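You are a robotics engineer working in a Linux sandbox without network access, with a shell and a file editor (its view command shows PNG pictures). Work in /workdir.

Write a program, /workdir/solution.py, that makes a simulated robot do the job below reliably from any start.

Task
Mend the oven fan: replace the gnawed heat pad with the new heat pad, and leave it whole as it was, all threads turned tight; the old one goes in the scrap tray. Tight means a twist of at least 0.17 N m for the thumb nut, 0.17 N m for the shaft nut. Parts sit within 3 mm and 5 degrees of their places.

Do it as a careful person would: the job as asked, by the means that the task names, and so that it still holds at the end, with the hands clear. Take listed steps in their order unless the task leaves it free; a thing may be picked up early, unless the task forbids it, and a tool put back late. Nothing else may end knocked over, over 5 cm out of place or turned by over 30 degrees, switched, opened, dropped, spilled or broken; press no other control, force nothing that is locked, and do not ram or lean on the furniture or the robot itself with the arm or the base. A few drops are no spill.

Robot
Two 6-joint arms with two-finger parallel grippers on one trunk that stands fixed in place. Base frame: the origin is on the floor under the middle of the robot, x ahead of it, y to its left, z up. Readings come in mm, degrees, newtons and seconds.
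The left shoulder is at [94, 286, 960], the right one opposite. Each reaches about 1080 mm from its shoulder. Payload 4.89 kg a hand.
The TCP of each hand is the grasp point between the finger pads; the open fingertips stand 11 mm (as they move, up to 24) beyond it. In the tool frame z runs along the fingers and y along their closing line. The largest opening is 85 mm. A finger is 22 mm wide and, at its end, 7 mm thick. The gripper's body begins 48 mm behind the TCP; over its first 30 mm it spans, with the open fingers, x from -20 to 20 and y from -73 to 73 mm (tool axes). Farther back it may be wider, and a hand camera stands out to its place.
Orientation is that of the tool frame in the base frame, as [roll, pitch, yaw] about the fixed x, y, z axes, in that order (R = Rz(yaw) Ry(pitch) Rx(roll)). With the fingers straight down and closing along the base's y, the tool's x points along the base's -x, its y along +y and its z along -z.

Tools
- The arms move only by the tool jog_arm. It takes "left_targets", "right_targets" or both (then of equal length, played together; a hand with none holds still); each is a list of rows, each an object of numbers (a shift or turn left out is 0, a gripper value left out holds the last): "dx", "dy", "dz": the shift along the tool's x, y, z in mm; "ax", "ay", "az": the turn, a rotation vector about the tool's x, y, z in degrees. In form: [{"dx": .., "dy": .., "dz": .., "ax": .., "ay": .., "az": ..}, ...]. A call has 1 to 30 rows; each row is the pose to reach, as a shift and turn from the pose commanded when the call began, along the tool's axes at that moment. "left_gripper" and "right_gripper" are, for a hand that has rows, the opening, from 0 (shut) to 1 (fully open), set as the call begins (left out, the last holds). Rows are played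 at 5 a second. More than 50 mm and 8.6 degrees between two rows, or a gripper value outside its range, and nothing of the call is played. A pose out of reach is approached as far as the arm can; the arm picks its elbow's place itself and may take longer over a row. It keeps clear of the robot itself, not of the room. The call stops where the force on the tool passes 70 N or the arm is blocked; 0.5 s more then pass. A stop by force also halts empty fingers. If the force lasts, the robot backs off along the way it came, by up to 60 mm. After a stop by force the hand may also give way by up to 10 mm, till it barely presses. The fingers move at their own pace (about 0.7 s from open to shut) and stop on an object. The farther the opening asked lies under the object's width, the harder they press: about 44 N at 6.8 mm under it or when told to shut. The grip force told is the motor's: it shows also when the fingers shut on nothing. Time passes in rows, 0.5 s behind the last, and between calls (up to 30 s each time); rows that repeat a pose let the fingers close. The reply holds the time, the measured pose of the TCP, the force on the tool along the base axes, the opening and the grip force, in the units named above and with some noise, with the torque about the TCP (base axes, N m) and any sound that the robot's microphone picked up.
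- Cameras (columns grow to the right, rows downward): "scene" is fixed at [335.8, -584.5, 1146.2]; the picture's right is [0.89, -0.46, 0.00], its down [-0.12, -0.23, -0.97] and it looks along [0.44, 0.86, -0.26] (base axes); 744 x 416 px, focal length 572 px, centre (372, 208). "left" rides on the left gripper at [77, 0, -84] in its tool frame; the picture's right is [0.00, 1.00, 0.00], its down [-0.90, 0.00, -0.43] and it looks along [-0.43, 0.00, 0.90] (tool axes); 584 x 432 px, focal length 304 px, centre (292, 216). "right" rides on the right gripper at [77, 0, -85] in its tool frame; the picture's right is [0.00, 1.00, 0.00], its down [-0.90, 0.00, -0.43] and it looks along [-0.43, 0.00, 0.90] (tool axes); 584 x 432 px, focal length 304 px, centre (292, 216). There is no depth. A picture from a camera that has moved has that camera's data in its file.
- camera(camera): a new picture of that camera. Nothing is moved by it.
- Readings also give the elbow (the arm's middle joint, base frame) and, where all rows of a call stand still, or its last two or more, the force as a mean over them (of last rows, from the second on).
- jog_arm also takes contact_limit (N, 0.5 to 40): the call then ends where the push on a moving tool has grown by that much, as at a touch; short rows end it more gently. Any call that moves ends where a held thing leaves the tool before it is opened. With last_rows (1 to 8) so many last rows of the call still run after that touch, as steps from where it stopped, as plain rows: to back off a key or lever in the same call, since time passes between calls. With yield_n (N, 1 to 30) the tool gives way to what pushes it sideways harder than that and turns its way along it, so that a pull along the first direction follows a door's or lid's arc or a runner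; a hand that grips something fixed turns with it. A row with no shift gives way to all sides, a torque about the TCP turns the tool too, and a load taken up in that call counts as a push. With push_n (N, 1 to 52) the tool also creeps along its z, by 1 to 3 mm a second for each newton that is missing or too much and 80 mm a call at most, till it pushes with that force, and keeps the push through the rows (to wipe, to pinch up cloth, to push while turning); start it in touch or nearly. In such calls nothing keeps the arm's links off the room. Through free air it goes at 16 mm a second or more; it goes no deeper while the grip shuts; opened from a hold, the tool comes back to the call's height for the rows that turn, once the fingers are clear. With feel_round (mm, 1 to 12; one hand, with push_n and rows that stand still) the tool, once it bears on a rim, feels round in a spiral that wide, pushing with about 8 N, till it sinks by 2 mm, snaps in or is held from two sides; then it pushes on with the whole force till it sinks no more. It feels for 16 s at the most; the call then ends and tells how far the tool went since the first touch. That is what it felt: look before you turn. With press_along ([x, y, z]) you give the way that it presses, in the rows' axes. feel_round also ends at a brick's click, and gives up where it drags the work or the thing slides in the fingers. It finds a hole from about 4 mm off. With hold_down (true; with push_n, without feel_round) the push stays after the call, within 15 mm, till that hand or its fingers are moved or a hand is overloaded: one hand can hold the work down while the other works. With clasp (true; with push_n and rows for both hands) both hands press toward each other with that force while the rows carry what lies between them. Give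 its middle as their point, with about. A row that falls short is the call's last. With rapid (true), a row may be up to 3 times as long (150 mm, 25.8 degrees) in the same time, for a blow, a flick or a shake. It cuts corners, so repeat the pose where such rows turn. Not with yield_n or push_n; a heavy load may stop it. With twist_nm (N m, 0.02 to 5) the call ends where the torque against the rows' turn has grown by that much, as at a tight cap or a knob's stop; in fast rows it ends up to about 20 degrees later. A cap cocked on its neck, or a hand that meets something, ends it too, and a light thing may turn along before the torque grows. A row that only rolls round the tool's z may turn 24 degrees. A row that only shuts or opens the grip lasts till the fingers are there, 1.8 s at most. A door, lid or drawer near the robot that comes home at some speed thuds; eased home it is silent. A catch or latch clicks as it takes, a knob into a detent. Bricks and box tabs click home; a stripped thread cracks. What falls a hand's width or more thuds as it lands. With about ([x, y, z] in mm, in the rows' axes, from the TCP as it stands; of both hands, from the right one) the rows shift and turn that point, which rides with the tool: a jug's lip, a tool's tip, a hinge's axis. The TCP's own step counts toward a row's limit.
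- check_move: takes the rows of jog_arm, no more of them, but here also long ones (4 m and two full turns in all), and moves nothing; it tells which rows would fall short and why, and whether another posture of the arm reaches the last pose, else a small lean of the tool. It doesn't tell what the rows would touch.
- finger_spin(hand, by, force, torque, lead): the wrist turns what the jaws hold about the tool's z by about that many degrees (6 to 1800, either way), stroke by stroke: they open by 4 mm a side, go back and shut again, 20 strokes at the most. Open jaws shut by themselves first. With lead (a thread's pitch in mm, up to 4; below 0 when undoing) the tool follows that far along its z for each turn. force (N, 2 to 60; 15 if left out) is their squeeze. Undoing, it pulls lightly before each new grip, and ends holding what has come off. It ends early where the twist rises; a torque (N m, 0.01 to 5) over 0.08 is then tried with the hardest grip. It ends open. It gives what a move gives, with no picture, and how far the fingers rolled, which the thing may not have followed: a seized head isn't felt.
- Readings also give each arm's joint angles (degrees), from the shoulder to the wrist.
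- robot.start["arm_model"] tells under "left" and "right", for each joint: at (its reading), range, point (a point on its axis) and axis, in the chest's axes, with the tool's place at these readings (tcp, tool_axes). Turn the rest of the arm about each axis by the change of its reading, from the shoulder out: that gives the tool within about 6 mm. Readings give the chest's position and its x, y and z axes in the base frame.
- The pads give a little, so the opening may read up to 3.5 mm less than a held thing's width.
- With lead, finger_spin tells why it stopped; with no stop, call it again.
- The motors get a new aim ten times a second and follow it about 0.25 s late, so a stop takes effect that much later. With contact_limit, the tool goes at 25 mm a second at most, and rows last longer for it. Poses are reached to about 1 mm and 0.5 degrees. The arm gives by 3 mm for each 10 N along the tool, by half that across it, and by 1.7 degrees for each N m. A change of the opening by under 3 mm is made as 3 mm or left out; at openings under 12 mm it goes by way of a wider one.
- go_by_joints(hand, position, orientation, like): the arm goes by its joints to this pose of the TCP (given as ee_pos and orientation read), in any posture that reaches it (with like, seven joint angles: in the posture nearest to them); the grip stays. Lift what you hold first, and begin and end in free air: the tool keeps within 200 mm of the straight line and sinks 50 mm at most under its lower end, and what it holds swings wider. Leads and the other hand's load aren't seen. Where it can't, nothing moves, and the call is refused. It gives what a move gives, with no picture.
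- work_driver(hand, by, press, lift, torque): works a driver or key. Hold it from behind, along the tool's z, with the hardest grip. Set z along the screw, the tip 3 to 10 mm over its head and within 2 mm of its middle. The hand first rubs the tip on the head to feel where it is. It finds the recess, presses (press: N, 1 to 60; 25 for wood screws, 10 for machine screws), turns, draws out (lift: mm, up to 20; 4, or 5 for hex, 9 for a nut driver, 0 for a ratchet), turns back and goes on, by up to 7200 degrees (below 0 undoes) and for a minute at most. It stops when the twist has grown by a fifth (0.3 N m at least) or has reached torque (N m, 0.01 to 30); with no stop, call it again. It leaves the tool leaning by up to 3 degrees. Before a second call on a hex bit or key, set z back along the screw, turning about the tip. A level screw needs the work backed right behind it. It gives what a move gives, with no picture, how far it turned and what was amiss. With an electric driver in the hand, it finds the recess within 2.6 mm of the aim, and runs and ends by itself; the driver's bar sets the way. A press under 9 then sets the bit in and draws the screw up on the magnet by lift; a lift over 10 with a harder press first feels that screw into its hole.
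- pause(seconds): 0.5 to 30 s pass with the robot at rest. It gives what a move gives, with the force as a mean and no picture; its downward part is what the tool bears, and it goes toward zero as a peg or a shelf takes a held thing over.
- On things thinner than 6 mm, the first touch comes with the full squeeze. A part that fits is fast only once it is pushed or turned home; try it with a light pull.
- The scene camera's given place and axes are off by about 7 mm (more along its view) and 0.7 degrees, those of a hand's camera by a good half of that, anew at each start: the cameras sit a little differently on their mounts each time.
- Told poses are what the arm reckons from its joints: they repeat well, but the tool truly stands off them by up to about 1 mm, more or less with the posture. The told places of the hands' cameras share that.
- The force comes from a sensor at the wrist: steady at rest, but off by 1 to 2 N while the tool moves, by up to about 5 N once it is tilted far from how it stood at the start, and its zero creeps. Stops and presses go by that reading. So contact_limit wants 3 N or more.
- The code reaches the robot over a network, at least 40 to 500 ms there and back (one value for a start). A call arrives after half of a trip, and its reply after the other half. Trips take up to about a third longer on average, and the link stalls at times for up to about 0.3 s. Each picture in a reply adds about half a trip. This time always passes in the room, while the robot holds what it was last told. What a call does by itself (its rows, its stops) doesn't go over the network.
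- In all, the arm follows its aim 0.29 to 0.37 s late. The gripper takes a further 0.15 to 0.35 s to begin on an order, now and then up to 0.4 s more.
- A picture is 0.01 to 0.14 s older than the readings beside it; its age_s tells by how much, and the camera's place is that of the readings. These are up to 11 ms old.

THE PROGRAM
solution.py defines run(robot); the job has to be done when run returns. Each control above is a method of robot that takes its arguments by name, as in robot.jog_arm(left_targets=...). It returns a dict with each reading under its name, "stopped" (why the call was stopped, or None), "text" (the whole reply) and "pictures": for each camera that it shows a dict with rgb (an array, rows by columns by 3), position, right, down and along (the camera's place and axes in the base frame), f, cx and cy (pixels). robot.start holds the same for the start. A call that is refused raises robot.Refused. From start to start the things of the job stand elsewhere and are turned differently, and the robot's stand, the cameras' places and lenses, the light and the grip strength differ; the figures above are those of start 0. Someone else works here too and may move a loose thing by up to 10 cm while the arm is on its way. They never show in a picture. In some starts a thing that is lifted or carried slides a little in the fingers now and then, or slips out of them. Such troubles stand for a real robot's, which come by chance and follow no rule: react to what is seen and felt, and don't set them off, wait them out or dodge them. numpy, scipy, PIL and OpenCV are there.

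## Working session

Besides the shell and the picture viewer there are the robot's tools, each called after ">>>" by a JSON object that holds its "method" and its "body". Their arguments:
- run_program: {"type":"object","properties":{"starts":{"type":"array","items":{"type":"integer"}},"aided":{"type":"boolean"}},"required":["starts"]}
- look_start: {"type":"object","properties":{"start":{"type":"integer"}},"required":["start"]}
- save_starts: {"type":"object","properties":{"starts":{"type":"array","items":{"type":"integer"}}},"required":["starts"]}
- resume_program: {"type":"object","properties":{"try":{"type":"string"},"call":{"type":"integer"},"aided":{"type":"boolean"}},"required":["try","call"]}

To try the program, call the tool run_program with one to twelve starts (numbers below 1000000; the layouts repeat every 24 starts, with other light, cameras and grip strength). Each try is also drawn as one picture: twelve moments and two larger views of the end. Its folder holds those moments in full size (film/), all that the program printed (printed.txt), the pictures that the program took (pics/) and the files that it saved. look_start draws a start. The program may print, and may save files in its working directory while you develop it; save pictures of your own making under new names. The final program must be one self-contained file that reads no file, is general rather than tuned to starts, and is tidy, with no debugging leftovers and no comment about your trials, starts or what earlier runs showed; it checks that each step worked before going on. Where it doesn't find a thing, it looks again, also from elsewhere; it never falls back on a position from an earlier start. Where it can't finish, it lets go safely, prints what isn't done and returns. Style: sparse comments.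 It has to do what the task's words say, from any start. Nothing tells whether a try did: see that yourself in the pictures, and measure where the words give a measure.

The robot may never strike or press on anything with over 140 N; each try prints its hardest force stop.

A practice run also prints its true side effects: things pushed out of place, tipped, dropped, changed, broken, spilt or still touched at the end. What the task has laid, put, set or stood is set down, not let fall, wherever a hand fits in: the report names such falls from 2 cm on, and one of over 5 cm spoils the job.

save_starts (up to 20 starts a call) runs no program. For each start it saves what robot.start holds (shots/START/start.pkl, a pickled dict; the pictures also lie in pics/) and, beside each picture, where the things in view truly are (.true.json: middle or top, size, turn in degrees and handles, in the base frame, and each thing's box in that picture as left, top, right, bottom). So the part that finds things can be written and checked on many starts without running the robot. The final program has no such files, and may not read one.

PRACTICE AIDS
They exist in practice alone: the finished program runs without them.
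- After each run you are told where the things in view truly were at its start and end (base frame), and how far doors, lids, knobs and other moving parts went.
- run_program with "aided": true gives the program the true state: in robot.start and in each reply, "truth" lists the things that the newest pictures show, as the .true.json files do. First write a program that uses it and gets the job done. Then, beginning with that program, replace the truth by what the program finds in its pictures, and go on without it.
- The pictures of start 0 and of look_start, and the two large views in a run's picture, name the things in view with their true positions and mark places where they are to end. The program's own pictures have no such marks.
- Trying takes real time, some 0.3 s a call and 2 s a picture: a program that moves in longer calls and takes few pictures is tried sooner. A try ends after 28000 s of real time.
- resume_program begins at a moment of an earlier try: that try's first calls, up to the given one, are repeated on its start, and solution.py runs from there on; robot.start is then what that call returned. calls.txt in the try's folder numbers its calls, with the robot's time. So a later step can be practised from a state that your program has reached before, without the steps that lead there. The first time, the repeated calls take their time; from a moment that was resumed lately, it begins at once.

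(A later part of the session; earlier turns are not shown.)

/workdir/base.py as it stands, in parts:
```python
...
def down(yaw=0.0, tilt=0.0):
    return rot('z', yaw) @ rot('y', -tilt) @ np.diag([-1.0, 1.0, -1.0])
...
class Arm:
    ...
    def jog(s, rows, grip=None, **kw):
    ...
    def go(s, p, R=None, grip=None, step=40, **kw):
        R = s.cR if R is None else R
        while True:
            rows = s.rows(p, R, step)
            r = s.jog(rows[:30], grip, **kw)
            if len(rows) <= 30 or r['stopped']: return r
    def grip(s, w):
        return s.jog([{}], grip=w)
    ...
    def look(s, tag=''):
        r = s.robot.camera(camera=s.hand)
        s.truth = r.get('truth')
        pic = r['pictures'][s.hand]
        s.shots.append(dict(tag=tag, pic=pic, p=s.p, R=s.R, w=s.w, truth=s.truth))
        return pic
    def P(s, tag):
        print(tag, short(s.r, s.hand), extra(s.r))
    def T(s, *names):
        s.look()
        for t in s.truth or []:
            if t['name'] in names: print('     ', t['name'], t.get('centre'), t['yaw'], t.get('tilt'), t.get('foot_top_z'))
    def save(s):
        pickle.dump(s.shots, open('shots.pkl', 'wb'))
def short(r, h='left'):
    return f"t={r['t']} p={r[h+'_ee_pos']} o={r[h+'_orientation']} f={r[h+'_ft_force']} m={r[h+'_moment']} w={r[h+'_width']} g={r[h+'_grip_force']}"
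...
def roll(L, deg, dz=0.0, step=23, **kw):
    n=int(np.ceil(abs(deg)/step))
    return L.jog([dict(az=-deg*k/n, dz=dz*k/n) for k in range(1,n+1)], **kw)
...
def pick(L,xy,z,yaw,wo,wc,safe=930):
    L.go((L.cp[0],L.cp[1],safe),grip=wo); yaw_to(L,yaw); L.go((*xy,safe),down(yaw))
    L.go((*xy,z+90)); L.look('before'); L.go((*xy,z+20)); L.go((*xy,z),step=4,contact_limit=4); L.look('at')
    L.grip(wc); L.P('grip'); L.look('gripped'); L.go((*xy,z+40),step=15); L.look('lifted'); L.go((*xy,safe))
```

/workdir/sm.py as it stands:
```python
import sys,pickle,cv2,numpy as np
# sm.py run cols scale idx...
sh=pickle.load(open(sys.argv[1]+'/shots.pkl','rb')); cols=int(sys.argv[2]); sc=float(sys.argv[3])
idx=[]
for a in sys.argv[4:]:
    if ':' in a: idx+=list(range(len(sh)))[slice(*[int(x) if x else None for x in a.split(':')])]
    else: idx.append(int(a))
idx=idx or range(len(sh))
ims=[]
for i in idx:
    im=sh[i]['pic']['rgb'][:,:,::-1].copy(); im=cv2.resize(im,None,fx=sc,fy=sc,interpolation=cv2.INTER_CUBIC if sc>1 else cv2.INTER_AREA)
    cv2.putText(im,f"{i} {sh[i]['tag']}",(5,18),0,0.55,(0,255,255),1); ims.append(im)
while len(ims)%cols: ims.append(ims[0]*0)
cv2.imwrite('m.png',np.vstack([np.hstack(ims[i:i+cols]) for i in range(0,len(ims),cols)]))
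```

>>> {"method": "resume_program", "body": {"try": "009_start0", "call": 379, "aided": true}}

```text
start 0: the program ran to its end; ended at 902 s after 115 calls; force stops 0; side effects: fan nut is still touched; picture: runs/012_start0/film.png
truly, at the start (base frame, mm): new heat pad middle [715.0, 146.0, 746.0], turned 67.0 degrees; clamp plate middle [818.0, 247.0, 831.0], turned -90.0 degrees; fan impeller middle [818.0, 247.0, 859.0], turned -90.0 degrees; thumb nut middle [818.0, 299.0, 833.0], turned -90.0 degrees; thumb nut middle [818.0, 195.0, 833.0], turned -90.0 degrees; shaft nut middle [818.0, 247.0, 877.0], turned -90.0 degrees; gnawed heat pad middle [818.0, 247.0, 816.0], turned -90.0 degrees; scrap tray top [827.0, -40.0, 744.0], turned -90.0 degrees
truly, at the end (base frame, mm): new heat pad middle [818.0, 246.0, 816.0], turned 90.0 degrees; clamp plate middle [819.0, 247.0, 831.0], turned -90.0 degrees; fan impeller middle [801.0, 470.0, 749.0], turned -89.0 degrees; thumb nut middle [640.0, 270.0, 747.0], turned 66.0 degrees; thumb nut middle [818.0, 195.0, 833.0], turned -48.0 degrees; shaft nut middle [690.0, 330.0, 749.0], turned -115.0 degrees; gnawed heat pad middle [826.0, -30.0, 750.0], turned -90.0 degrees; scrap tray top [827.0, -40.0, 744.0], turned -90.0 degrees; scrap tray middle [827.0, -40.0, 752.0], turned -90.0 degrees; oven fan leaflet middle [1096.0, 306.0, 873.0], turned -80.0 degrees
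-0.04] w=24.5 g=43.7 
turn t=829.8 p=[818.0, 194.5, 859.7] o=[179.9, -0.1, 39.9] f=[-1.9, -3.3, 2.1] m=[-0.01, -0.05, 0.02] w=23.1 g=43.8 
      thumb nut [640.0, 270.0, 747.0] 66.0 0 [740.0, 754.0]
      thumb nut [818.0, 195.0, 837.0] 108.0 0 [830.0, 844.0]
grip t=836.8 p=[818.2, 194.5, 859.5] o=[179.9, 0.2, -39.9] f=[-2.8, -3.1, -0.4] m=[0.07, -0.14, -0.03] w=24.5 g=43.9 
turn t=841.9 p=[818.4, 194.5, 858.8] o=[180.0, 0.0, 39.7] f=[-2.1, -4.2, 1.5] m=[0.02, -0.01, 0.02] w=23.1 g=43.7 
      thumb nut [640.0, 270.0, 747.0] 66.0 0 [740.0, 754.0]
      thumb nut [818.0, 195.0, 837.0] -163.0 0 [830.0, 844.0]
grip t=849.4 p=[818.2, 194.4, 859.5] o=[-179.8, 0.3, -39.8] f=[-2.0, -1.9, -0.7] m=[0.03, -0.16, -0.02] w=24.5 g=43.8 
turn t=854.0 p=[818.3, 194.8, 858.5] o=[179.9, -0.1, 39.8] f=[-0.8, -1.1, 2.2] m=[0.14, -0.19, 0.01] w=23.1 g=43.5 
      thumb nut [640.0, 270.0, 747.0] 66.0 0 [740.0, 754.0]
      thumb nut [818.0, 195.0, 836.0] -72.0 0 [829.0, 843.0]
grip t=860.8 p=[818.5, 194.4, 858.1] o=[179.9, -0.1, -39.9] f=[-1.4, -1.9, -0.7] m=[0.07, -0.12, -0.03] w=24.5 g=44.0 
turn t=865.9 p=[818.2, 194.8, 857.1] o=[180.0, 0.0, 40.0] f=[-1.0, -0.7, 2.0] m=[0.06, -0.18, 0.01] w=23.1 g=43.4 
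      thumb nut [640.0, 270.0, 747.0] 66.0 0 [740.0, 754.0]
      thumb nut [818.0, 195.0, 835.0] 18.0 0 [828.0, 842.0]
grip t=872.9 p=[818.4, 194.5, 856.5] o=[180.0, 0.3, -39.9] f=[-1.9, -1.9, -0.5] m=[0.06, -0.12, -0.03] w=24.5 g=44.0 
turn t=877.9 p=[818.4, 194.8, 855.7] o=[179.9, 0.0, 40.1] f=[-1.0, -1.2, 2.3] m=[0.11, -0.15, 0.01] w=23.1 g=43.8 
      thumb nut [640.0, 270.0, 747.0] 66.0 0 [740.0, 754.0]
      thumb nut [818.0, 195.0, 834.0] 108.0 0 [827.0, 841.0]
grip t=884.9 p=[818.1, 194.6, 855.9] o=[179.9, 0.0, -39.9] f=[-1.9, -3.0, -0.4] m=[0.17, -0.13, -0.02] w=24.5 g=43.8 
turn t=889.5 p=[818.3, 194.9, 854.5] o=[179.9, -0.1, 40.1] f=[-3.1, -3.5, 1.5] m=[0.11, -0.12, 0.02] w=23.1 g=43.9 
      thumb nut [640.0, 270.0, 747.0] 66.0 0 [740.0, 754.0]
      thumb nut [818.0, 195.0, 834.0] -162.0 0 [827.0, 841.0]
grip t=897.2 p=[818.3, 195.0, 855.0] o=[179.7, 0.0, -40.1] f=[-2.6, -2.8, -0.6] m=[0.0, -0.09, -0.01] w=24.5 g=43.4 
turn t=901.9 p=[818.6, 195.4, 854.4] o=[179.8, 0.0, 64.4] f=[-0.4, -0.6, -0.1] m=[0.17, -0.03, -0.23] w=23.1 g=43.4 stopped in row 13 (left hand): the torque grew by the amount asked; the commanded pose is now the measured one
      thumb nut [640.0, 270.0, 747.0] 66.0 0 [740.0, 754.0]
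      thumb nut [818.0, 195.0, 833.0] -48.0 0 [826.0, 840.0]
```

```bash
cd /workdir; d=$(ls -d runs/* | tail -1); head -18 $d/printed.txt;python3 sm.py $d 6 0.55 :24
```

```text
grip t=756.0 p=[715.9, 146.7, 762.9] o=[179.9, 0.0, -113.0] f=[-1.1, -1.4, -0.7] m=[0.19, -0.18, 0.01] w=54.1 g=38.9 
pad in t=765.8 p=[818.6, 247.1, 833.3] o=[-179.7, 0.1, -90.2] f=[-1.1, -1.3, 0.8] m=[0.05, -0.09, -0.02] w=54.1 g=39.2 stopped in row 16 (left hand): the force on the tool changed by as much as was asked; the commanded pose now lies on the row's line, as far 
      new heat pad [818.0, 246.0, 817.0] 90.0 0 [810.0, 823.0]
      new heat pad [818.0, 246.0, 816.0] 90.0 0 [810.0, 823.0]
grip t=777.8 p=[669.1, 459.3, 765.0] o=[179.8, -0.2, -89.9] f=[-2.0, -0.9, 1.4] m=[0.14, -0.21, 0.03] w=56.1 g=43.0 
plate in t=789.4 p=[819.4, 247.3, 847.9] o=[179.7, -0.2, -89.9] f=[-1.1, -1.2, -2.3] m=[0.19, -0.15, 0.01] w=56.1 g=43.5 stopped in row 14 (left hand): the force on the tool changed by as much as was asked; the commanded pose now lies on the row's line, as far 
      clamp plate [819.0, 248.0, 831.0] -90.0 0 [823.0, 839.0]
      clamp plate [819.0, 247.0, 831.0] -90.0 0 [823.0, 839.0]
grip t=802.5 p=[689.9, 270.2, 766.7] o=[-180.0, -0.1, -179.8] f=[-0.8, -0.9, -0.3] m=[0.14, -0.12, 0.0] w=23.1 g=43.7 
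over t=810.3 p=[818.3, 194.9, 874.5] o=[179.9, -0.1, -40.2] f=[-1.2, -1.0, -0.9] m=[0.13, -0.18, -0.02] w=23.1 g=43.6 
      thumb nut [818.0, 195.0, 852.0] -63.0 0 [845.0, 859.0]
nut on t=812.9 p=[818.7, 194.5, 861.5] o=[179.9, -0.1, -40.2] f=[-1.2, -1.0, -0.3] m=[0.1, -0.14, 0.0] w=23.1 g=44.2 stopped in row 9 (left hand): the force on the tool changed by as much as was asked; the commanded pose now lies on the row's line, as far a
      thumb nut [818.0, 195.0, 839.0] -63.0 0 [832.0, 846.0]
turn t=817.7 p=[818.7, 194.8, 860.7] o=[-180.0, 0.0, 39.8] f=[-0.6, -1.5, 2.0] m=[0.13, -0.16, 0.03] w=23.1 g=43.8 
      thumb nut [640.0, 270.0, 747.0] 66.0 0 [740.0, 754.0]
      thumb nut [818.0, 195.0, 838.0] 17.0 0 [831.0, 845.0]
grip t=824.8 p=[818.1, 194.6, 860.6] o=[-179.9, 0.0, -39.9] f=[-2.1, -2.6, -0.9] m=[0.07, -0.1, -0.04] w=24.5 g=43.7 
turn t=829.8 p=[818.0, 194.5, 859.7] o=[179.9, -0.1, 39.9] f=[-1.9, -3.3, 2.1] m=[-0.01, -0.05, 0.02] w=23.1 g=43.8 
```

View /workdir/m.png

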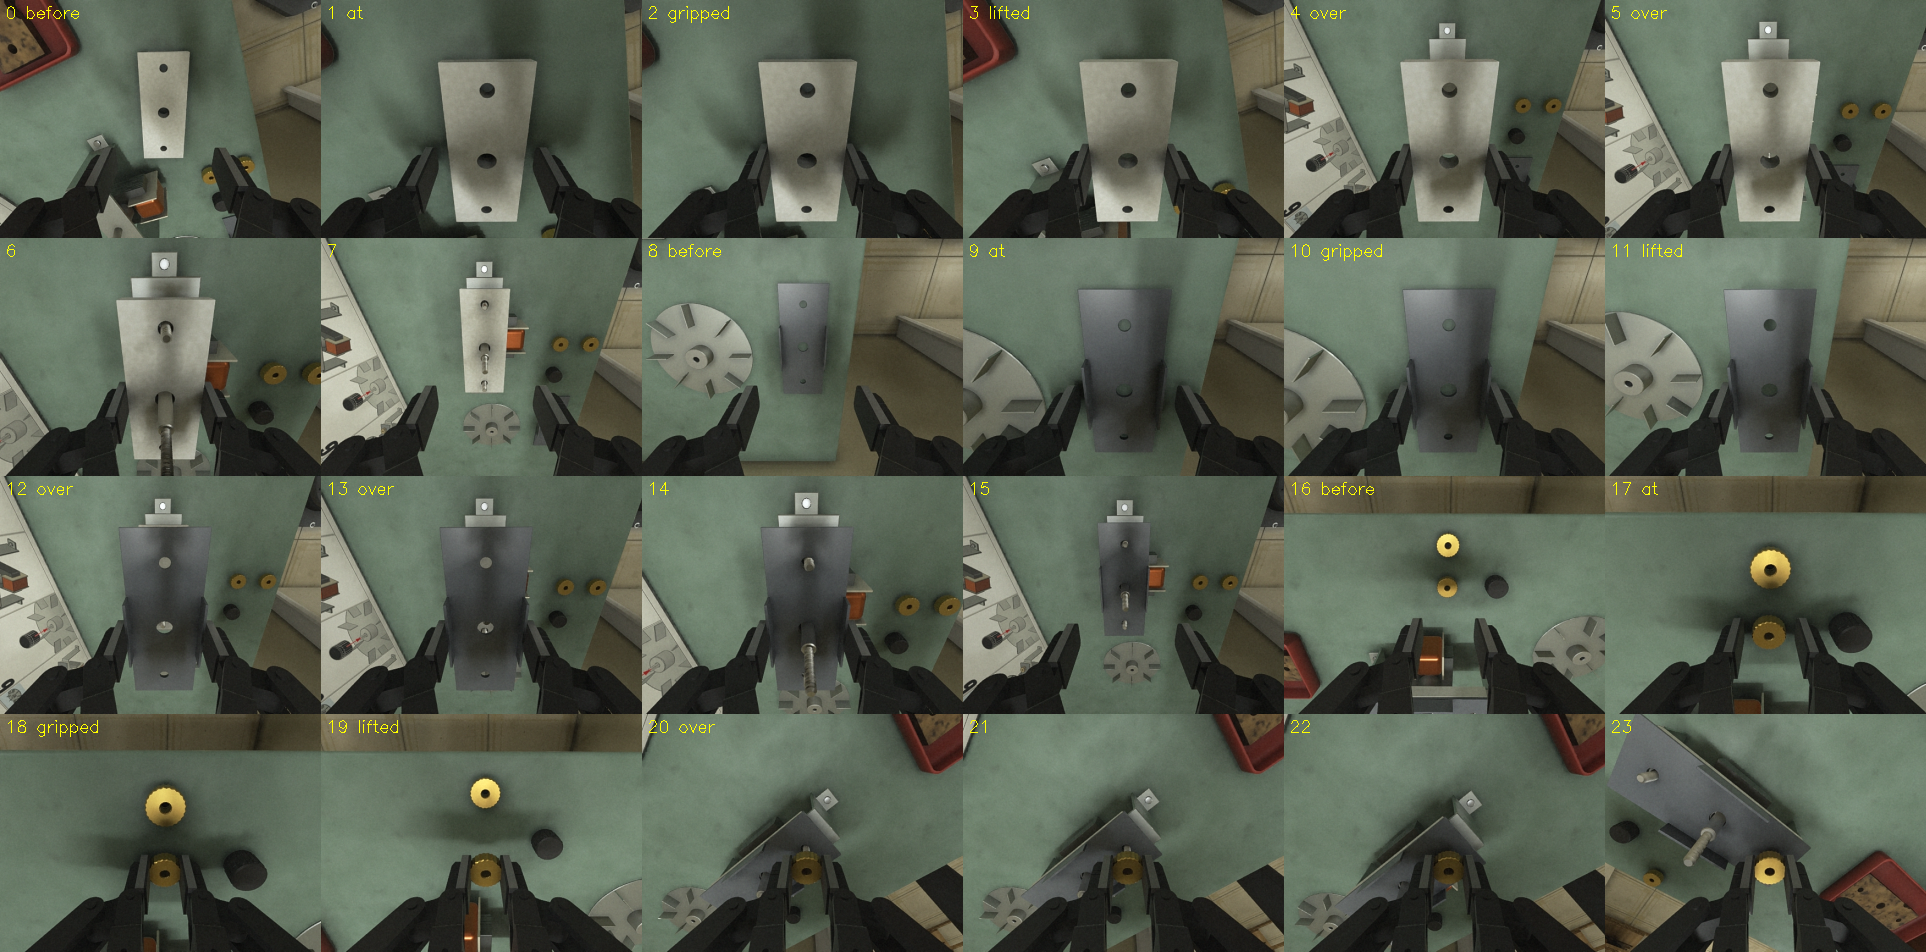

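```bash
cd /workdir; tail -2 runs/012_start0/calls.txt; cat base.py > solution.py; cat >> solution.py <<'E'
def run(robot):
    L = Arm(robot, 'left')
    L.P('start')
    L.grip(33); L.P('open'); roll(L,200); L.P('back'); L.grip(0); L.P('grip')
    for k in range(30):
        L.jog([dict(az=3)]*4); L.P('turn')
        if k%5==4: L.T('thumb nut')
    L.save()
E
```

```text
493 901.9 s jog_arm
494 901.9 s camera
```

>>> {"method": "resume_program", "body": {"try": "012_start0", "call": 493, "aided": true}}

```text
start 0: the program ran to its end; ended at 952 s after 39 calls; force stops 0; side effects: fan nut is still touched; picture: runs/013_start0/film.png
truly, at the start (base frame, mm): new heat pad middle [715.0, 146.0, 746.0], turned 67.0 degrees; clamp plate middle [818.0, 247.0, 831.0], turned -90.0 degrees; fan impeller middle [818.0, 247.0, 859.0], turned -90.0 degrees; thumb nut middle [818.0, 299.0, 833.0], turned -90.0 degrees; thumb nut middle [818.0, 195.0, 833.0], turned -90.0 degrees; shaft nut middle [818.0, 247.0, 877.0], turned -90.0 degrees; gnawed heat pad middle [818.0, 247.0, 816.0], turned -90.0 degrees; scrap tray top [827.0, -40.0, 744.0], turned -90.0 degrees
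truly, at the end (base frame, mm): new heat pad middle [818.0, 246.0, 816.0], turned 90.0 degrees; clamp plate middle [819.0, 248.0, 831.0], turned -90.0 degrees; fan impeller middle [801.0, 470.0, 749.0], turned -89.0 degrees; thumb nut middle [640.0, 270.0, 747.0], turned 66.0 degrees; thumb nut middle [818.0, 195.0, 833.0], turned -70.0 degrees; shaft nut middle [690.0, 330.0, 749.0], turned -115.0 degrees; gnawed heat pad middle [826.0, -30.0, 750.0], turned -90.0 degrees; scrap tray top [827.0, -40.0, 744.0], turned -90.0 degrees; scrap tray middle [827.0, -40.0, 752.0], turned -90.0 degrees; oven fan leaflet middle [1096.0, 306.0, 873.0], turned -80.0 degrees
=44.1 
turn t=927.4 p=[818.5, 195.1, 858.3] o=[179.9, 0.3, -133.0] f=[0.8, 1.2, -0.5] m=[0.14, -0.23, 0.37] w=23.5 g=44.0 
turn t=928.9 p=[818.5, 195.2, 858.3] o=[179.9, 0.1, -136.1] f=[-1.0, -1.2, -0.8] m=[-0.04, -0.27, 0.35] w=23.5 g=43.5 
      thumb nut [640.0, 270.0, 747.0] 66.0 0 [740.0, 754.0]
      thumb nut [818.0, 195.0, 833.0] -65.0 0 [826.0, 840.0]
turn t=930.5 p=[818.6, 195.2, 858.2] o=[180.0, 0.1, -139.1] f=[-0.2, -1.6, -0.7] m=[0.4, -0.06, 0.32] w=23.5 g=44.0 
turn t=932.1 p=[818.7, 195.2, 858.2] o=[-180.0, 0.1, -142.2] f=[-0.3, -1.3, -0.6] m=[0.39, -0.02, 0.29] w=24.1 g=43.4 
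turn t=933.6 p=[819.0, 195.0, 858.3] o=[-180.0, 0.1, -145.0] f=[-0.7, -1.0, -0.2] m=[0.16, -0.03, 0.35] w=24.5 g=44.4 
turn t=935.1 p=[819.0, 195.0, 858.3] o=[180.0, 0.1, -148.1] f=[-0.4, -2.0, -0.6] m=[0.14, -0.24, 0.25] w=24.5 g=43.6 
turn t=936.6 p=[819.1, 195.0, 858.3] o=[-180.0, 0.1, -151.3] f=[0.1, -1.8, -0.8] m=[0.22, -0.15, 0.21] w=24.8 g=43.7 
      thumb nut [640.0, 270.0, 747.0] 66.0 0 [740.0, 754.0]
      thumb nut [818.0, 195.0, 833.0] -69.0 0 [826.0, 840.0]
turn t=938.3 p=[818.7, 194.7, 858.3] o=[-180.0, 0.1, -154.0] f=[-0.6, -1.7, -0.8] m=[0.21, -0.15, 0.19] w=24.8 g=43.7 
turn t=939.8 p=[818.8, 194.7, 858.3] o=[180.0, 0.1, -157.2] f=[0.0, -1.6, -0.9] m=[0.24, -0.14, 0.18] w=24.8 g=43.6 
turn t=941.3 p=[818.8, 194.7, 858.3] o=[-180.0, 0.1, -160.5] f=[-1.0, -1.0, 0.1] m=[0.08, -0.07, 0.22] w=24.8 g=44.2 
turn t=942.9 p=[818.8, 194.7, 858.3] o=[-180.0, 0.2, -163.4] f=[0.1, -1.5, -0.3] m=[0.27, -0.07, 0.13] w=24.8 g=43.7 
turn t=944.4 p=[818.8, 194.7, 858.3] o=[-180.0, 0.2, -166.4] f=[-1.3, -1.0, 0.2] m=[0.14, -0.11, 0.12] w=24.8 g=43.8 
      thumb nut [640.0, 270.0, 747.0] 66.0 0 [740.0, 754.0]
      thumb nut [818.0, 195.0, 833.0] -70.0 0 [826.0, 840.0]
turn t=946.0 p=[818.9, 194.6, 858.3] o=[179.9, 0.2, -169.5] f=[-1.1, -1.4, -0.5] m=[-0.04, -0.25, -0.05] w=24.5 g=44.2 
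turn t=947.5 p=[818.9, 194.6, 858.4] o=[179.9, 0.2, -172.7] f=[-1.2, -1.3, -0.3] m=[-0.06, -0.27, -0.1] w=24.5 g=43.8 
turn t=949.1 p=[818.1, 194.6, 858.4] o=[-180.0, 0.3, -175.4] f=[0.5, -2.7, 0.2] m=[0.1, -0.15, -0.05] w=24.1 g=43.3 
turn t=950.6 p=[818.3, 194.5, 858.4] o=[179.8, -0.1, -178.8] f=[-0.8, -1.4, -0.7] m=[-0.02, -0.21, -0.19] w=23.5 g=44.0 
turn t=952.1 p=[818.4, 194.5, 858.4] o=[179.8, -0.1, 178.6] f=[-0.7, -1.0, 1.9] m=[0.1, -0.21, 0.11] w=23.1 g=44.0 
      thumb nut [640.0, 270.0, 747.0] 66.0 0 [740.0, 754.0]
      thumb nut [818.0, 195.0, 833.0] -70.0 0 [826.0, 840.0]
```

```bash
cd /workdir; d=$(ls -d runs/* | tail -1); head -28 $d/printed.txt | grep -v 640.0
```

```text
start t=900.5 p=[818.2, 195.1, 857.8] o=[-180.0, 0.0, 68.0] f=[0.0, -0.9, -1.1] m=[0.13, -0.25, -0.18] w=23.1 g=44.4 stopped in row 13 (left hand): the torque grew by the amount asked; the commanded pose is now the measured one
open t=901.8 p=[818.2, 195.1, 857.9] o=[-180.0, 0.0, 68.1] f=[-1.0, -1.2, -0.8] m=[0.16, -0.15, -0.01] w=33.3 g=0.0 
back t=904.3 p=[818.4, 195.2, 858.2] o=[179.9, 0.1, -91.8] f=[-0.8, -1.3, -0.4] m=[0.18, -0.14, 0.01] w=33.3 g=0.0 
grip t=905.9 p=[818.2, 195.1, 858.3] o=[179.8, 0.1, -91.8] f=[-1.2, -1.2, -0.2] m=[0.15, 0.09, -0.01] w=24.8 g=43.9 
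turn t=907.4 p=[818.2, 195.2, 858.3] o=[179.8, 0.1, -94.5] f=[-0.3, -1.1, -0.8] m=[0.14, -0.02, 0.07] w=24.8 g=43.7 
turn t=908.9 p=[818.2, 195.2, 858.3] o=[179.8, 0.1, -97.5] f=[-1.8, -1.1, 0.7] m=[0.15, -0.15, 0.05] w=24.8 g=43.7 
turn t=910.4 p=[818.2, 195.2, 858.3] o=[179.8, 0.1, -100.6] f=[-1.8, -1.0, 0.3] m=[0.15, -0.04, -0.01] w=24.5 g=43.7 
turn t=911.9 p=[818.2, 195.2, 858.3] o=[179.9, 0.1, -103.8] f=[-1.2, -1.1, 1.8] m=[0.16, -0.18, -0.04] w=24.1 g=44.0 
turn t=913.4 p=[818.3, 195.2, 858.3] o=[179.9, 0.1, -106.7] f=[-0.5, -1.0, -0.1] m=[0.16, 0.03, -0.12] w=24.1 g=43.7 
      thumb nut [818.0, 195.0, 833.0] -45.0 0 [826.0, 840.0]
turn t=915.1 p=[818.3, 195.2, 858.3] o=[179.9, 0.1, -109.6] f=[-0.6, -1.0, -0.8] m=[0.14, -0.32, -0.13] w=23.1 g=43.8 
turn t=916.6 p=[818.3, 195.2, 858.3] o=[179.9, 0.1, -112.4] f=[-1.3, -1.0, -0.3] m=[0.12, -0.23, 0.14] w=23.1 g=43.5 
turn t=918.1 p=[818.3, 195.2, 858.3] o=[179.9, 0.1, -115.2] f=[0.4, -1.3, -0.5] m=[0.16, -0.24, 0.12] w=23.1 g=44.1 
turn t=919.7 p=[818.4, 195.3, 858.3] o=[179.9, 0.1, -118.1] f=[0.1, -1.3, -0.5] m=[0.15, -0.27, 0.16] w=23.1 g=44.2 
turn t=921.2 p=[818.4, 195.3, 858.3] o=[179.9, 0.2, -121.3] f=[-1.5, -0.9, 0.5] m=[0.14, 0.0, 0.26] w=23.1 g=43.2 
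      thumb nut [818.0, 195.0, 833.0] -53.0 0 [826.0, 840.0]
turn t=922.8 p=[818.5, 195.3, 858.3] o=[179.9, 0.2, -124.2] f=[-1.4, -1.0, 0.3] m=[0.14, -0.02, 0.32] w=23.1 g=44.2 
turn t=924.4 p=[818.5, 195.3, 858.3] o=[179.9, 0.2, -127.0] f=[-0.6, -1.3, -0.9] m=[0.05, -0.28, 0.27] w=23.1 g=44.2 
turn t=925.9 p=[818.6, 195.3, 858.3] o=[179.9, 0.2, -130.0] f=[-1.7, -1.2, -0.4] m=[0.03, -0.22, 0.37] w=23.1 g=44.1 
turn t=927.4 p=[818.5, 195.1, 858.3] o=[179.9, 0.3, -133.0] f=[0.8, 1.2, -0.5] m=[0.14, -0.23, 0.37] w=23.5 g=44.0 
turn t=928.9 p=[818.5, 195.2, 858.3] o=[179.9, 0.1, -136.1] f=[-1.0, -1.2, -0.8] m=[-0.04, -0.27, 0.35] w=23.5 g=43.5 
      thumb nut [818.0, 195.0, 833.0] -65.0 0 [826.0, 840.0]
turn t=930.5 p=[818.6, 195.2, 858.2] o=[180.0, 0.1, -139.1] f=[-0.2, -1.6, -0.7] m=[0.4, -0.06, 0.32] w=23.5 g=44.0 
turn t=932.1 p=[818.7, 195.2, 858.2] o=[-180.0, 0.1, -142.2] f=[-0.3, -1.3, -0.6] m=[0.39, -0.02, 0.29] w=24.1 g=43.4 
turn t=933.6 p=[819.0, 195.0, 858.3] o=[-180.0, 0.1, -145.0] f=[-0.7, -1.0, -0.2] m=[0.16, -0.03, 0.35] w=24.5 g=44.4 
```

```bash
cd /workdir; cat base.py > solution.py; cat >> solution.py <<'E'
def run(robot):
    L = Arm(robot, 'left')
    L.grip(33)
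    pick(L,(640,270),767,0,40,0)
    S=np.array([818.2,298.7]); C=np.array([818.2,246.7])
    L.go((*S,930))
    for o in [(0,0),(1,0),(-1,0),(0,1),(0,-1),(1.7,0),(-1.7,0),(0,1.7),(0,-1.7),(2.5,0),(0,2.5),(0,0)]:
        L.go((*(S+o),872),down(0)); L.go((*(S+o),850),step=3,contact_limit=4); print(o,short(L.r)); L.go((*L.cp[:2],872),step=4)
    L.go((*(S+(2.5,1)),872),down(0)); L.go((*(S+(2.5,1)),850),step=3,contact_limit=4); L.P('rim'); L.T('thumb nut')
    L.jog([{}]*2,push_n=8,feel_round=4); print(L.r['text']); L.T('thumb nut')
    L.grip(33)
    pick(L,(801,470),770,0,42,0,safe=940)
    L.go((*C,940)); L.look('over')
    for o in [(0,0),(1,0),(-1,0),(0,1),(0,-1),(1.7,0),(-1.7,0),(0,1.7),(0,-1.7),(2.5,0),(0,2.5)]:
        L.go((*(C+o),916),down(0)); L.go((*(C+o),900),step=3,contact_limit=4); print(o,short(L.r)); L.go((*L.cp[:2],916),step=4)
    L.go((*(C+(2.5,1)),916),down(0)); L.go((*(C+(2.5,1)),900),step=3,contact_limit=4); L.P('rim'); L.T('fan impeller')
    L.jog([{}]*2,push_n=8,feel_round=4); print(L.r['text']); L.T('fan impeller')
    L.go((*L.cp[:2],875),step=3,contact_limit=4); L.P('in'); L.T('fan impeller')
    L.grip(40)
    pick(L,(690,330),770,0,40,0,safe=940)
    L.go((*C,940)); L.look('over')
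    for o in [(0,0),(1,0),(-1,0),(0,1),(0,-1),(1.7,0),(-1.7,0),(0,1.7),(0,-1.7),(2.5,0),(0,2.5),(0,0)]:
        L.go((*(C+o),916),down(0)); L.go((*(C+o),895),step=3,contact_limit=4); print(o,short(L.r)); L.go((*L.cp[:2],916),step=4)
    L.T('shaft nut')
    L.save()
E
```

```text
(no output)
```

>>> {"method": "resume_program", "body": {"try": "012_start0", "call": 493, "aided": true}}

```text
start 0: the program ran to its end; ended at 1101 s after 163 calls; force stops 0; side effects: fan cap is still touched; picture: runs/014_start0/film.png
truly, at the start (base frame, mm): new heat pad middle [715.0, 146.0, 746.0], turned 67.0 degrees; clamp plate middle [818.0, 247.0, 831.0], turned -90.0 degrees; fan impeller middle [818.0, 247.0, 859.0], turned -90.0 degrees; thumb nut middle [818.0, 299.0, 833.0], turned -90.0 degrees; thumb nut middle [818.0, 195.0, 833.0], turned -90.0 degrees; shaft nut middle [818.0, 247.0, 877.0], turned -90.0 degrees; gnawed heat pad middle [818.0, 247.0, 816.0], turned -90.0 degrees; scrap tray top [827.0, -40.0, 744.0], turned -90.0 degrees
truly, at the end (base frame, mm): new heat pad middle [818.0, 246.0, 816.0], turned 90.0 degrees; clamp plate middle [819.0, 248.0, 831.0], turned -90.0 degrees; fan impeller middle [818.0, 247.0, 859.0], turned -87.0 degrees; thumb nut middle [818.0, 195.0, 833.0], turned -44.0 degrees; shaft nut middle [819.0, 247.0, 894.0], turned -114.0 degrees; gnawed heat pad middle [826.0, -30.0, 750.0], turned -90.0 degrees; scrap tray top [827.0, -40.0, 744.0], turned -90.0 degrees; oven fan leaflet middle [1096.0, 306.0, 873.0], turned -80.0 degrees; scrap tray middle [827.0, -40.0, 752.0], turned -90.0 degrees
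right_grip_force: 0.1
right_joint angles: [15.2, 5.8, 0.0, 89.2, 95.1, 89.9, 15.3]
right_elbow: [100.0, -402.0, 1383.1]
left joints allow a turn about the tool's z of: [170.0, -170.0]
the left tool went since the first touch: [-2.7, -0.9, -30.1]
chest position: [0.1, -0.0, 959.8]
chest axes: [[1.0, 0.0, 0.0001], [0.0, 1.0, 0.0], [-0.0001, 0.0, 1.0]]
stopped in row 2 (left hand): it sank and bears again, or is held from two sides; the commanded pose is now the measured one
      fan impeller [818.0, 247.0, 859.0] -87.0 0 [850.0, 868.0]
in t=1040.7 p=[818.4, 246.9, 880.9] o=[-180.0, 0.3, -179.8] f=[-0.5, -1.6, 0.2] m=[0.19, -0.12, 0.01] w=26.9 g=43.2 stopped in row 2 (left hand): the force on the tool changed by as much as was asked; the commanded pose now lies on the row's line, as far a
      fan impeller [818.0, 247.0, 859.0] -87.0 0 [850.0, 868.0]
grip t=1051.2 p=[689.7, 330.1, 770.1] o=[179.9, 0.0, -179.8] f=[-0.4, -1.3, -0.1] m=[0.17, -0.07, 0.01] w=24.5 g=43.7 
(0, 0) t=1058.8 p=[818.1, 246.5, 904.5] o=[179.9, 0.0, -179.8] f=[-0.5, -1.1, -0.5] m=[0.16, -0.13, 0.02] w=24.5 g=43.1
(1, 0) t=1062.5 p=[818.8, 246.2, 909.5] o=[179.9, -0.1, 179.7] f=[-2.3, -1.4, -1.3] m=[0.17, -0.08, -0.01] w=24.5 g=44.1
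(-1, 0) t=1066.4 p=[817.9, 246.8, 904.8] o=[-179.7, -0.2, -179.8] f=[-0.3, -1.4, 0.4] m=[0.2, -0.12, 0.01] w=24.5 g=43.3
(0, 1) t=1070.5 p=[817.6, 246.7, 904.7] o=[-179.9, -0.1, -179.9] f=[-0.2, -1.8, -0.2] m=[0.12, -0.1, -0.01] w=24.8 g=44.1
(0, -1) t=1074.5 p=[817.8, 246.7, 904.9] o=[179.7, 0.1, 179.7] f=[-0.6, -1.4, 0.5] m=[0.15, -0.11, 0.01] w=24.8 g=43.5
(1.7, 0) t=1078.2 p=[820.9, 246.5, 911.0] o=[-179.9, 0.0, -179.9] f=[-0.4, -1.6, 0.0] m=[0.19, -0.09, 0.01] w=24.8 g=44.0
(-1.7, 0) t=1081.7 p=[816.1, 246.6, 911.0] o=[-179.9, 0.0, -179.9] f=[-0.4, -0.8, 0.5] m=[0.09, -0.06, -0.01] w=24.8 g=44.1
(0, 1.7) t=1085.5 p=[817.7, 246.7, 905.0] o=[-179.6, -0.1, -179.9] f=[-1.8, -4.7, 0.1] m=[0.18, -0.13, 0.02] w=24.8 g=44.1
(0, -1.7) t=1089.1 p=[818.6, 246.3, 910.4] o=[179.9, 0.1, -179.9] f=[-0.4, -1.2, -1.3] m=[0.15, -0.07, -0.01] w=24.8 g=43.8
(2.5, 0) t=1092.6 p=[820.9, 246.5, 910.9] o=[179.9, 0.1, 179.6] f=[-1.3, -1.3, -0.3] m=[0.16, -0.16, 0.01] w=24.8 g=43.1
(0, 2.5) t=1096.1 p=[817.4, 249.3, 911.1] o=[179.9, 0.1, -179.9] f=[-0.5, -1.2, 0.2] m=[0.14, -0.08, -0.01] w=24.8 g=43.8
(0, 0) t=1099.8 p=[817.8, 246.8, 905.4] o=[179.9, 0.1, -179.9] f=[-0.2, -1.2, 0.4] m=[0.13, -0.04, 0.0] w=24.8 g=43.8
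      shaft nut [819.0, 247.0, 894.0] -114.0 1 [884.0, 904.0]
```

```bash
cd /workdir; d=$(ls -d runs/* | tail -1); grep -v "^right\|^chest\|^left_" $d/printed.txt | cut -c1-260
```

```text
grip t=912.2 p=[640.4, 269.5, 767.4] o=[179.9, 0.1, -179.8] f=[-0.6, -1.0, -0.1] m=[0.1, -0.09, 0.0] w=23.1 g=43.6 
(0, 0) t=920.0 p=[818.4, 298.5, 859.6] o=[179.9, 0.1, -179.9] f=[-0.7, -1.0, -0.5] m=[0.14, -0.14, -0.01] w=23.1 g=44.1
(1, 0) t=924.4 p=[818.6, 298.9, 859.6] o=[-179.7, -0.2, -179.9] f=[-0.7, -1.3, 0.1] m=[0.2, -0.12, 0.0] w=23.1 g=43.4
(-1, 0) t=928.4 p=[817.9, 298.1, 865.5] o=[179.9, 0.1, 179.7] f=[0.4, -0.9, -1.8] m=[0.14, -0.18, -0.01] w=23.1 g=43.7
(0, 1) t=932.0 p=[818.2, 300.1, 865.3] o=[179.9, 0.1, -179.8] f=[-0.8, -1.2, 0.5] m=[0.14, -0.11, 0.0] w=23.1 g=43.7
(0, -1) t=935.8 p=[818.1, 298.0, 864.4] o=[-179.7, -0.1, 179.7] f=[0.0, -0.1, -1.6] m=[0.19, -0.17, -0.02] w=23.1 g=44.2
(1.7, 0) t=939.5 p=[819.2, 298.2, 864.7] o=[179.7, -0.3, -179.8] f=[-2.0, -1.2, -1.0] m=[0.13, -0.12, 0.01] w=23.1 g=43.8
(-1.7, 0) t=943.2 p=[817.7, 298.8, 864.5] o=[179.9, 0.1, -179.8] f=[-0.6, -1.0, -1.1] m=[0.14, -0.09, -0.01] w=23.1 g=44.1
(0, 1.7) t=946.9 p=[817.7, 300.5, 865.3] o=[-179.8, 0.0, 179.8] f=[-0.8, -1.1, 0.5] m=[0.14, -0.14, 0.01] w=23.1 g=43.5
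(0, -1.7) t=950.5 p=[817.9, 296.5, 865.2] o=[-179.8, 0.0, 179.8] f=[-1.1, -1.2, 0.2] m=[0.16, -0.19, 0.0] w=23.1 g=43.9
(2.5, 0) t=954.2 p=[820.8, 298.4, 865.3] o=[179.7, 0.2, -179.7] f=[-0.7, -1.0, 0.2] m=[0.14, -0.12, 0.01] w=23.1 g=43.9
(0, 2.5) t=957.8 p=[817.8, 301.1, 865.2] o=[-179.8, 0.0, 179.8] f=[-0.9, -1.1, 0.9] m=[0.18, -0.12, 0.01] w=23.1 g=43.5
(0, 0) t=961.9 p=[818.3, 298.7, 858.0] o=[-179.8, 0.0, 179.8] f=[-0.7, -1.1, 0.1] m=[0.15, -0.14, 0.02] w=23.1 g=43.7
rim t=966.0 p=[820.6, 299.9, 865.2] o=[179.9, -0.2, -179.7] f=[-1.1, -1.0, 0.4] m=[0.12, -0.17, 0.01] w=23.1 g=43.9 stopped in row 5 (left hand): the force on the tool changed by as much as was asked; the commanded pose now lies on the row's line, as far a
      thumb nut [820.0, 300.0, 846.0] 68.0 0 [839.0, 853.0]
      thumb nut [818.0, 195.0, 833.0] -44.0 0 [826.0, 840.0]
t: 971.0
left joints allow a turn about the tool's z of: [170.0, -170.0]
the left tool went since the first touch: [-2.2, -1.3, -7.0]
stopped in row 2 (left hand): it sank and bears again, or is held from two sides; the commanded pose is now the measured one
      thumb nut [818.0, 299.0, 839.0] 68.0 0 [832.0, 846.0]
      thumb nut [818.0, 195.0, 833.0] -44.0 0 [826.0, 840.0]
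grip t=981.1 p=[801.2, 470.0, 770.3] o=[180.0, -0.2, 179.9] f=[-0.6, -1.0, -0.5] m=[0.13, -0.15, 0.03] w=26.9 g=44.1 
(0, 0) t=989.2 p=[818.1, 247.0, 899.9] o=[-179.8, 0.2, 179.9] f=[-0.9, -1.4, -1.4] m=[0.18, -0.14, -0.01] w=26.9 g=44.0
(1, 0) t=993.9 p=[818.9, 246.7, 900.2] o=[-179.8, 0.2, 179.9] f=[-1.0, -0.9, -1.5] m=[0.13, -0.16, 0.02] w=26.9 g=43.4
(-1, 0) t=998.3 p=[817.7, 246.4, 900.1] o=[179.6, 0.0, 179.9] f=[-0.7, -1.2, -1.8] m=[0.15, -0.12, 0.0] w=26.9 g=44.1
(0, 1) t=1002.7 p=[818.4, 247.5, 900.2] o=[-179.9, -0.2, -179.6] f=[-0.1, -2.6, -1.4] m=[0.11, -0.09, 0.0] w=26.9 g=43.6
(0, -1) t=1007.0 p=[818.2, 246.0, 900.0] o=[-180.0, -0.3, 179.9] f=[-1.3, -0.8, -1.9] m=[0.1, -0.18, 0.01] w=26.9 g=43.7
(1.7, 0) t=1011.0 p=[820.0, 247.1, 910.4] o=[-179.8, 0.2, 179.9] f=[-1.1, -1.2, 0.1] m=[0.14, -0.1, 0.02] w=26.9 g=44.7
(-1.7, 0) t=1014.6 p=[816.3, 246.6, 910.2] o=[179.8, 0.1, -179.8] f=[-0.9, -1.5, 0.1] m=[0.18, -0.15, 0.0] w=26.9 g=43.9
(0, 1.7) t=1018.3 p=[818.4, 248.2, 911.3] o=[179.8, 0.1, -179.8] f=[-1.0, -1.2, 0.2] m=[0.14, -0.15, 0.02] w=26.9 g=44.0
(0, -1.7) t=1021.7 p=[818.1, 245.2, 911.2] o=[-179.8, -0.1, 179.7] f=[-1.0, -1.1, 0.0] m=[0.13, -0.14, 0.01] w=26.9 g=43.7
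(2.5, 0) t=1025.3 p=[821.3, 246.5, 911.2] o=[-179.8, -0.1, 179.7] f=[-1.7, -1.0, -0.3] m=[0.12, -0.13, 0.01] w=26.9 g=44.2
(0, 2.5) t=1028.8 p=[817.8, 249.3, 911.0] o=[179.8, 0.1, -179.8] f=[-0.9, -1.4, 0.1] m=[0.19, -0.16, 0.0] w=26.9 g=44.0
rim t=1032.4 p=[821.0, 247.8, 910.9] o=[179.8, 0.1, -179.8] f=[-1.2, -1.3, 0.0] m=[0.14, -0.17, 0.0] w=26.9 g=43.9 stopped in row 5 (left hand): the force on the tool changed by as much as was asked; the commanded pose now lies on the row's line, as far a
      fan impeller [821.0, 248.0, 889.0] -87.0 0 [880.0, 898.0]
t: 1039.4
left joints allow a turn about the tool's z of: [170.0, -170.0]
the left tool went since the first touch: [-2.7, -0.9, -30.1]
stopped in row 2 (left hand): it sank and bears again, or is held from two sides; the commanded pose is now the measured one
      fan impeller [818.0, 247.0, 859.0] -87.0 0 [850.0, 868.0]
in t=1040.7 p=[818.4, 246.9, 880.9] o=[-180.0, 0.3, -179.8] f=[-0.5, -1.6, 0.2] m=[0.19, -0.12, 0.01] w=26.9 g=43.2 stopped in row 2 (left hand): the force on the tool changed by as much as was asked; the commanded pose now lies on the row's line, as far a
      fan impeller [818.0, 247.0, 859.0] -87.0 0 [850.0, 868.0]
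grip t=1051.2 p=[689.7, 330.1, 770.1] o=[179.9, 0.0, -179.8] f=[-0.4, -1.3, -0.1] m=[0.17, -0.07, 0.01] w=24.5 g=43.7 
(0, 0) t=1058.8 p=[818.1, 246.5, 904.5] o=[179.9, 0.0, -179.8] f=[-0.5, -1.1, -0.5] m=[0.16, -0.13, 0.02] w=24.5 g=43.1
(1, 0) t=1062.5 p=[818.8, 246.2, 909.5] o=[179.9, -0.1, 179.7] f=[-2.3, -1.4, -1.3] m=[0.17, -0.08, -0.01] w=24.5 g=44.1
(-1, 0) t=1066.4 p=[817.9, 246.8, 904.8] o=[-179.7, -0.2, -179.8] f=[-0.3, -1.4, 0.4] m=[0.2, -0.12, 0.01] w=24.5 g=43.3
(0, 1) t=1070.5 p=[817.6, 246.7, 904.7] o=[-179.9, -0.1, -179.9] f=[-0.2, -1.8, -0.2] m=[0.12, -0.1, -0.01] w=24.8 g=44.1
(0, -1) t=1074.5 p=[817.8, 246.7, 904.9] o=[179.7, 0.1, 179.7] f=[-0.6, -1.4, 0.5] m=[0.15, -0.11, 0.01] w=24.8 g=43.5
(1.7, 0) t=1078.2 p=[820.9, 246.5, 911.0] o=[-179.9, 0.0, -179.9] f=[-0.4, -1.6, 0.0] m=[0.19, -0.09, 0.01] w=24.8 g=44.0
(-1.7, 0) t=1081.7 p=[816.1, 246.6, 911.0] o=[-179.9, 0.0, -179.9] f=[-0.4, -0.8, 0.5] m=[0.09, -0.06, -0.01] w=24.8 g=44.1
(0, 1.7) t=1085.5 p=[817.7, 246.7, 905.0] o=[-179.6, -0.1, -179.9] f=[-1.8, -4.7, 0.1] m=[0.18, -0.13, 0.02] w=24.8 g=44.1
(0, -1.7) t=1089.1 p=[818.6, 246.3, 910.4] o=[179.9, 0.1, -179.9] f=[-0.4, -1.2, -1.3] m=[0.15, -0.07, -0.01] w=24.8 g=43.8
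(2.5, 0) t=1092.6 p=[820.9, 246.5, 910.9] o=[179.9, 0.1, 179.6] f=[-1.3, -1.3, -0.3] m=[0.16, -0.16, 0.01] w=24.8 g=43.1
(0, 2.5) t=1096.1 p=[817.4, 249.3, 911.1] o=[179.9, 0.1, -179.9] f=[-0.5, -1.2, 0.2] m=[0.14, -0.08, -0.01] w=24.8 g=43.8
(0, 0) t=1099.8 p=[817.8, 246.8, 905.4] o=[179.9, 0.1, -179.9] f=[-0.2, -1.2, 0.4] m=[0.13, -0.04, 0.0] w=24.8 g=43.8
      shaft nut [819.0, 247.0, 894.0] -114.0 1 [884.0, 904.0]
```

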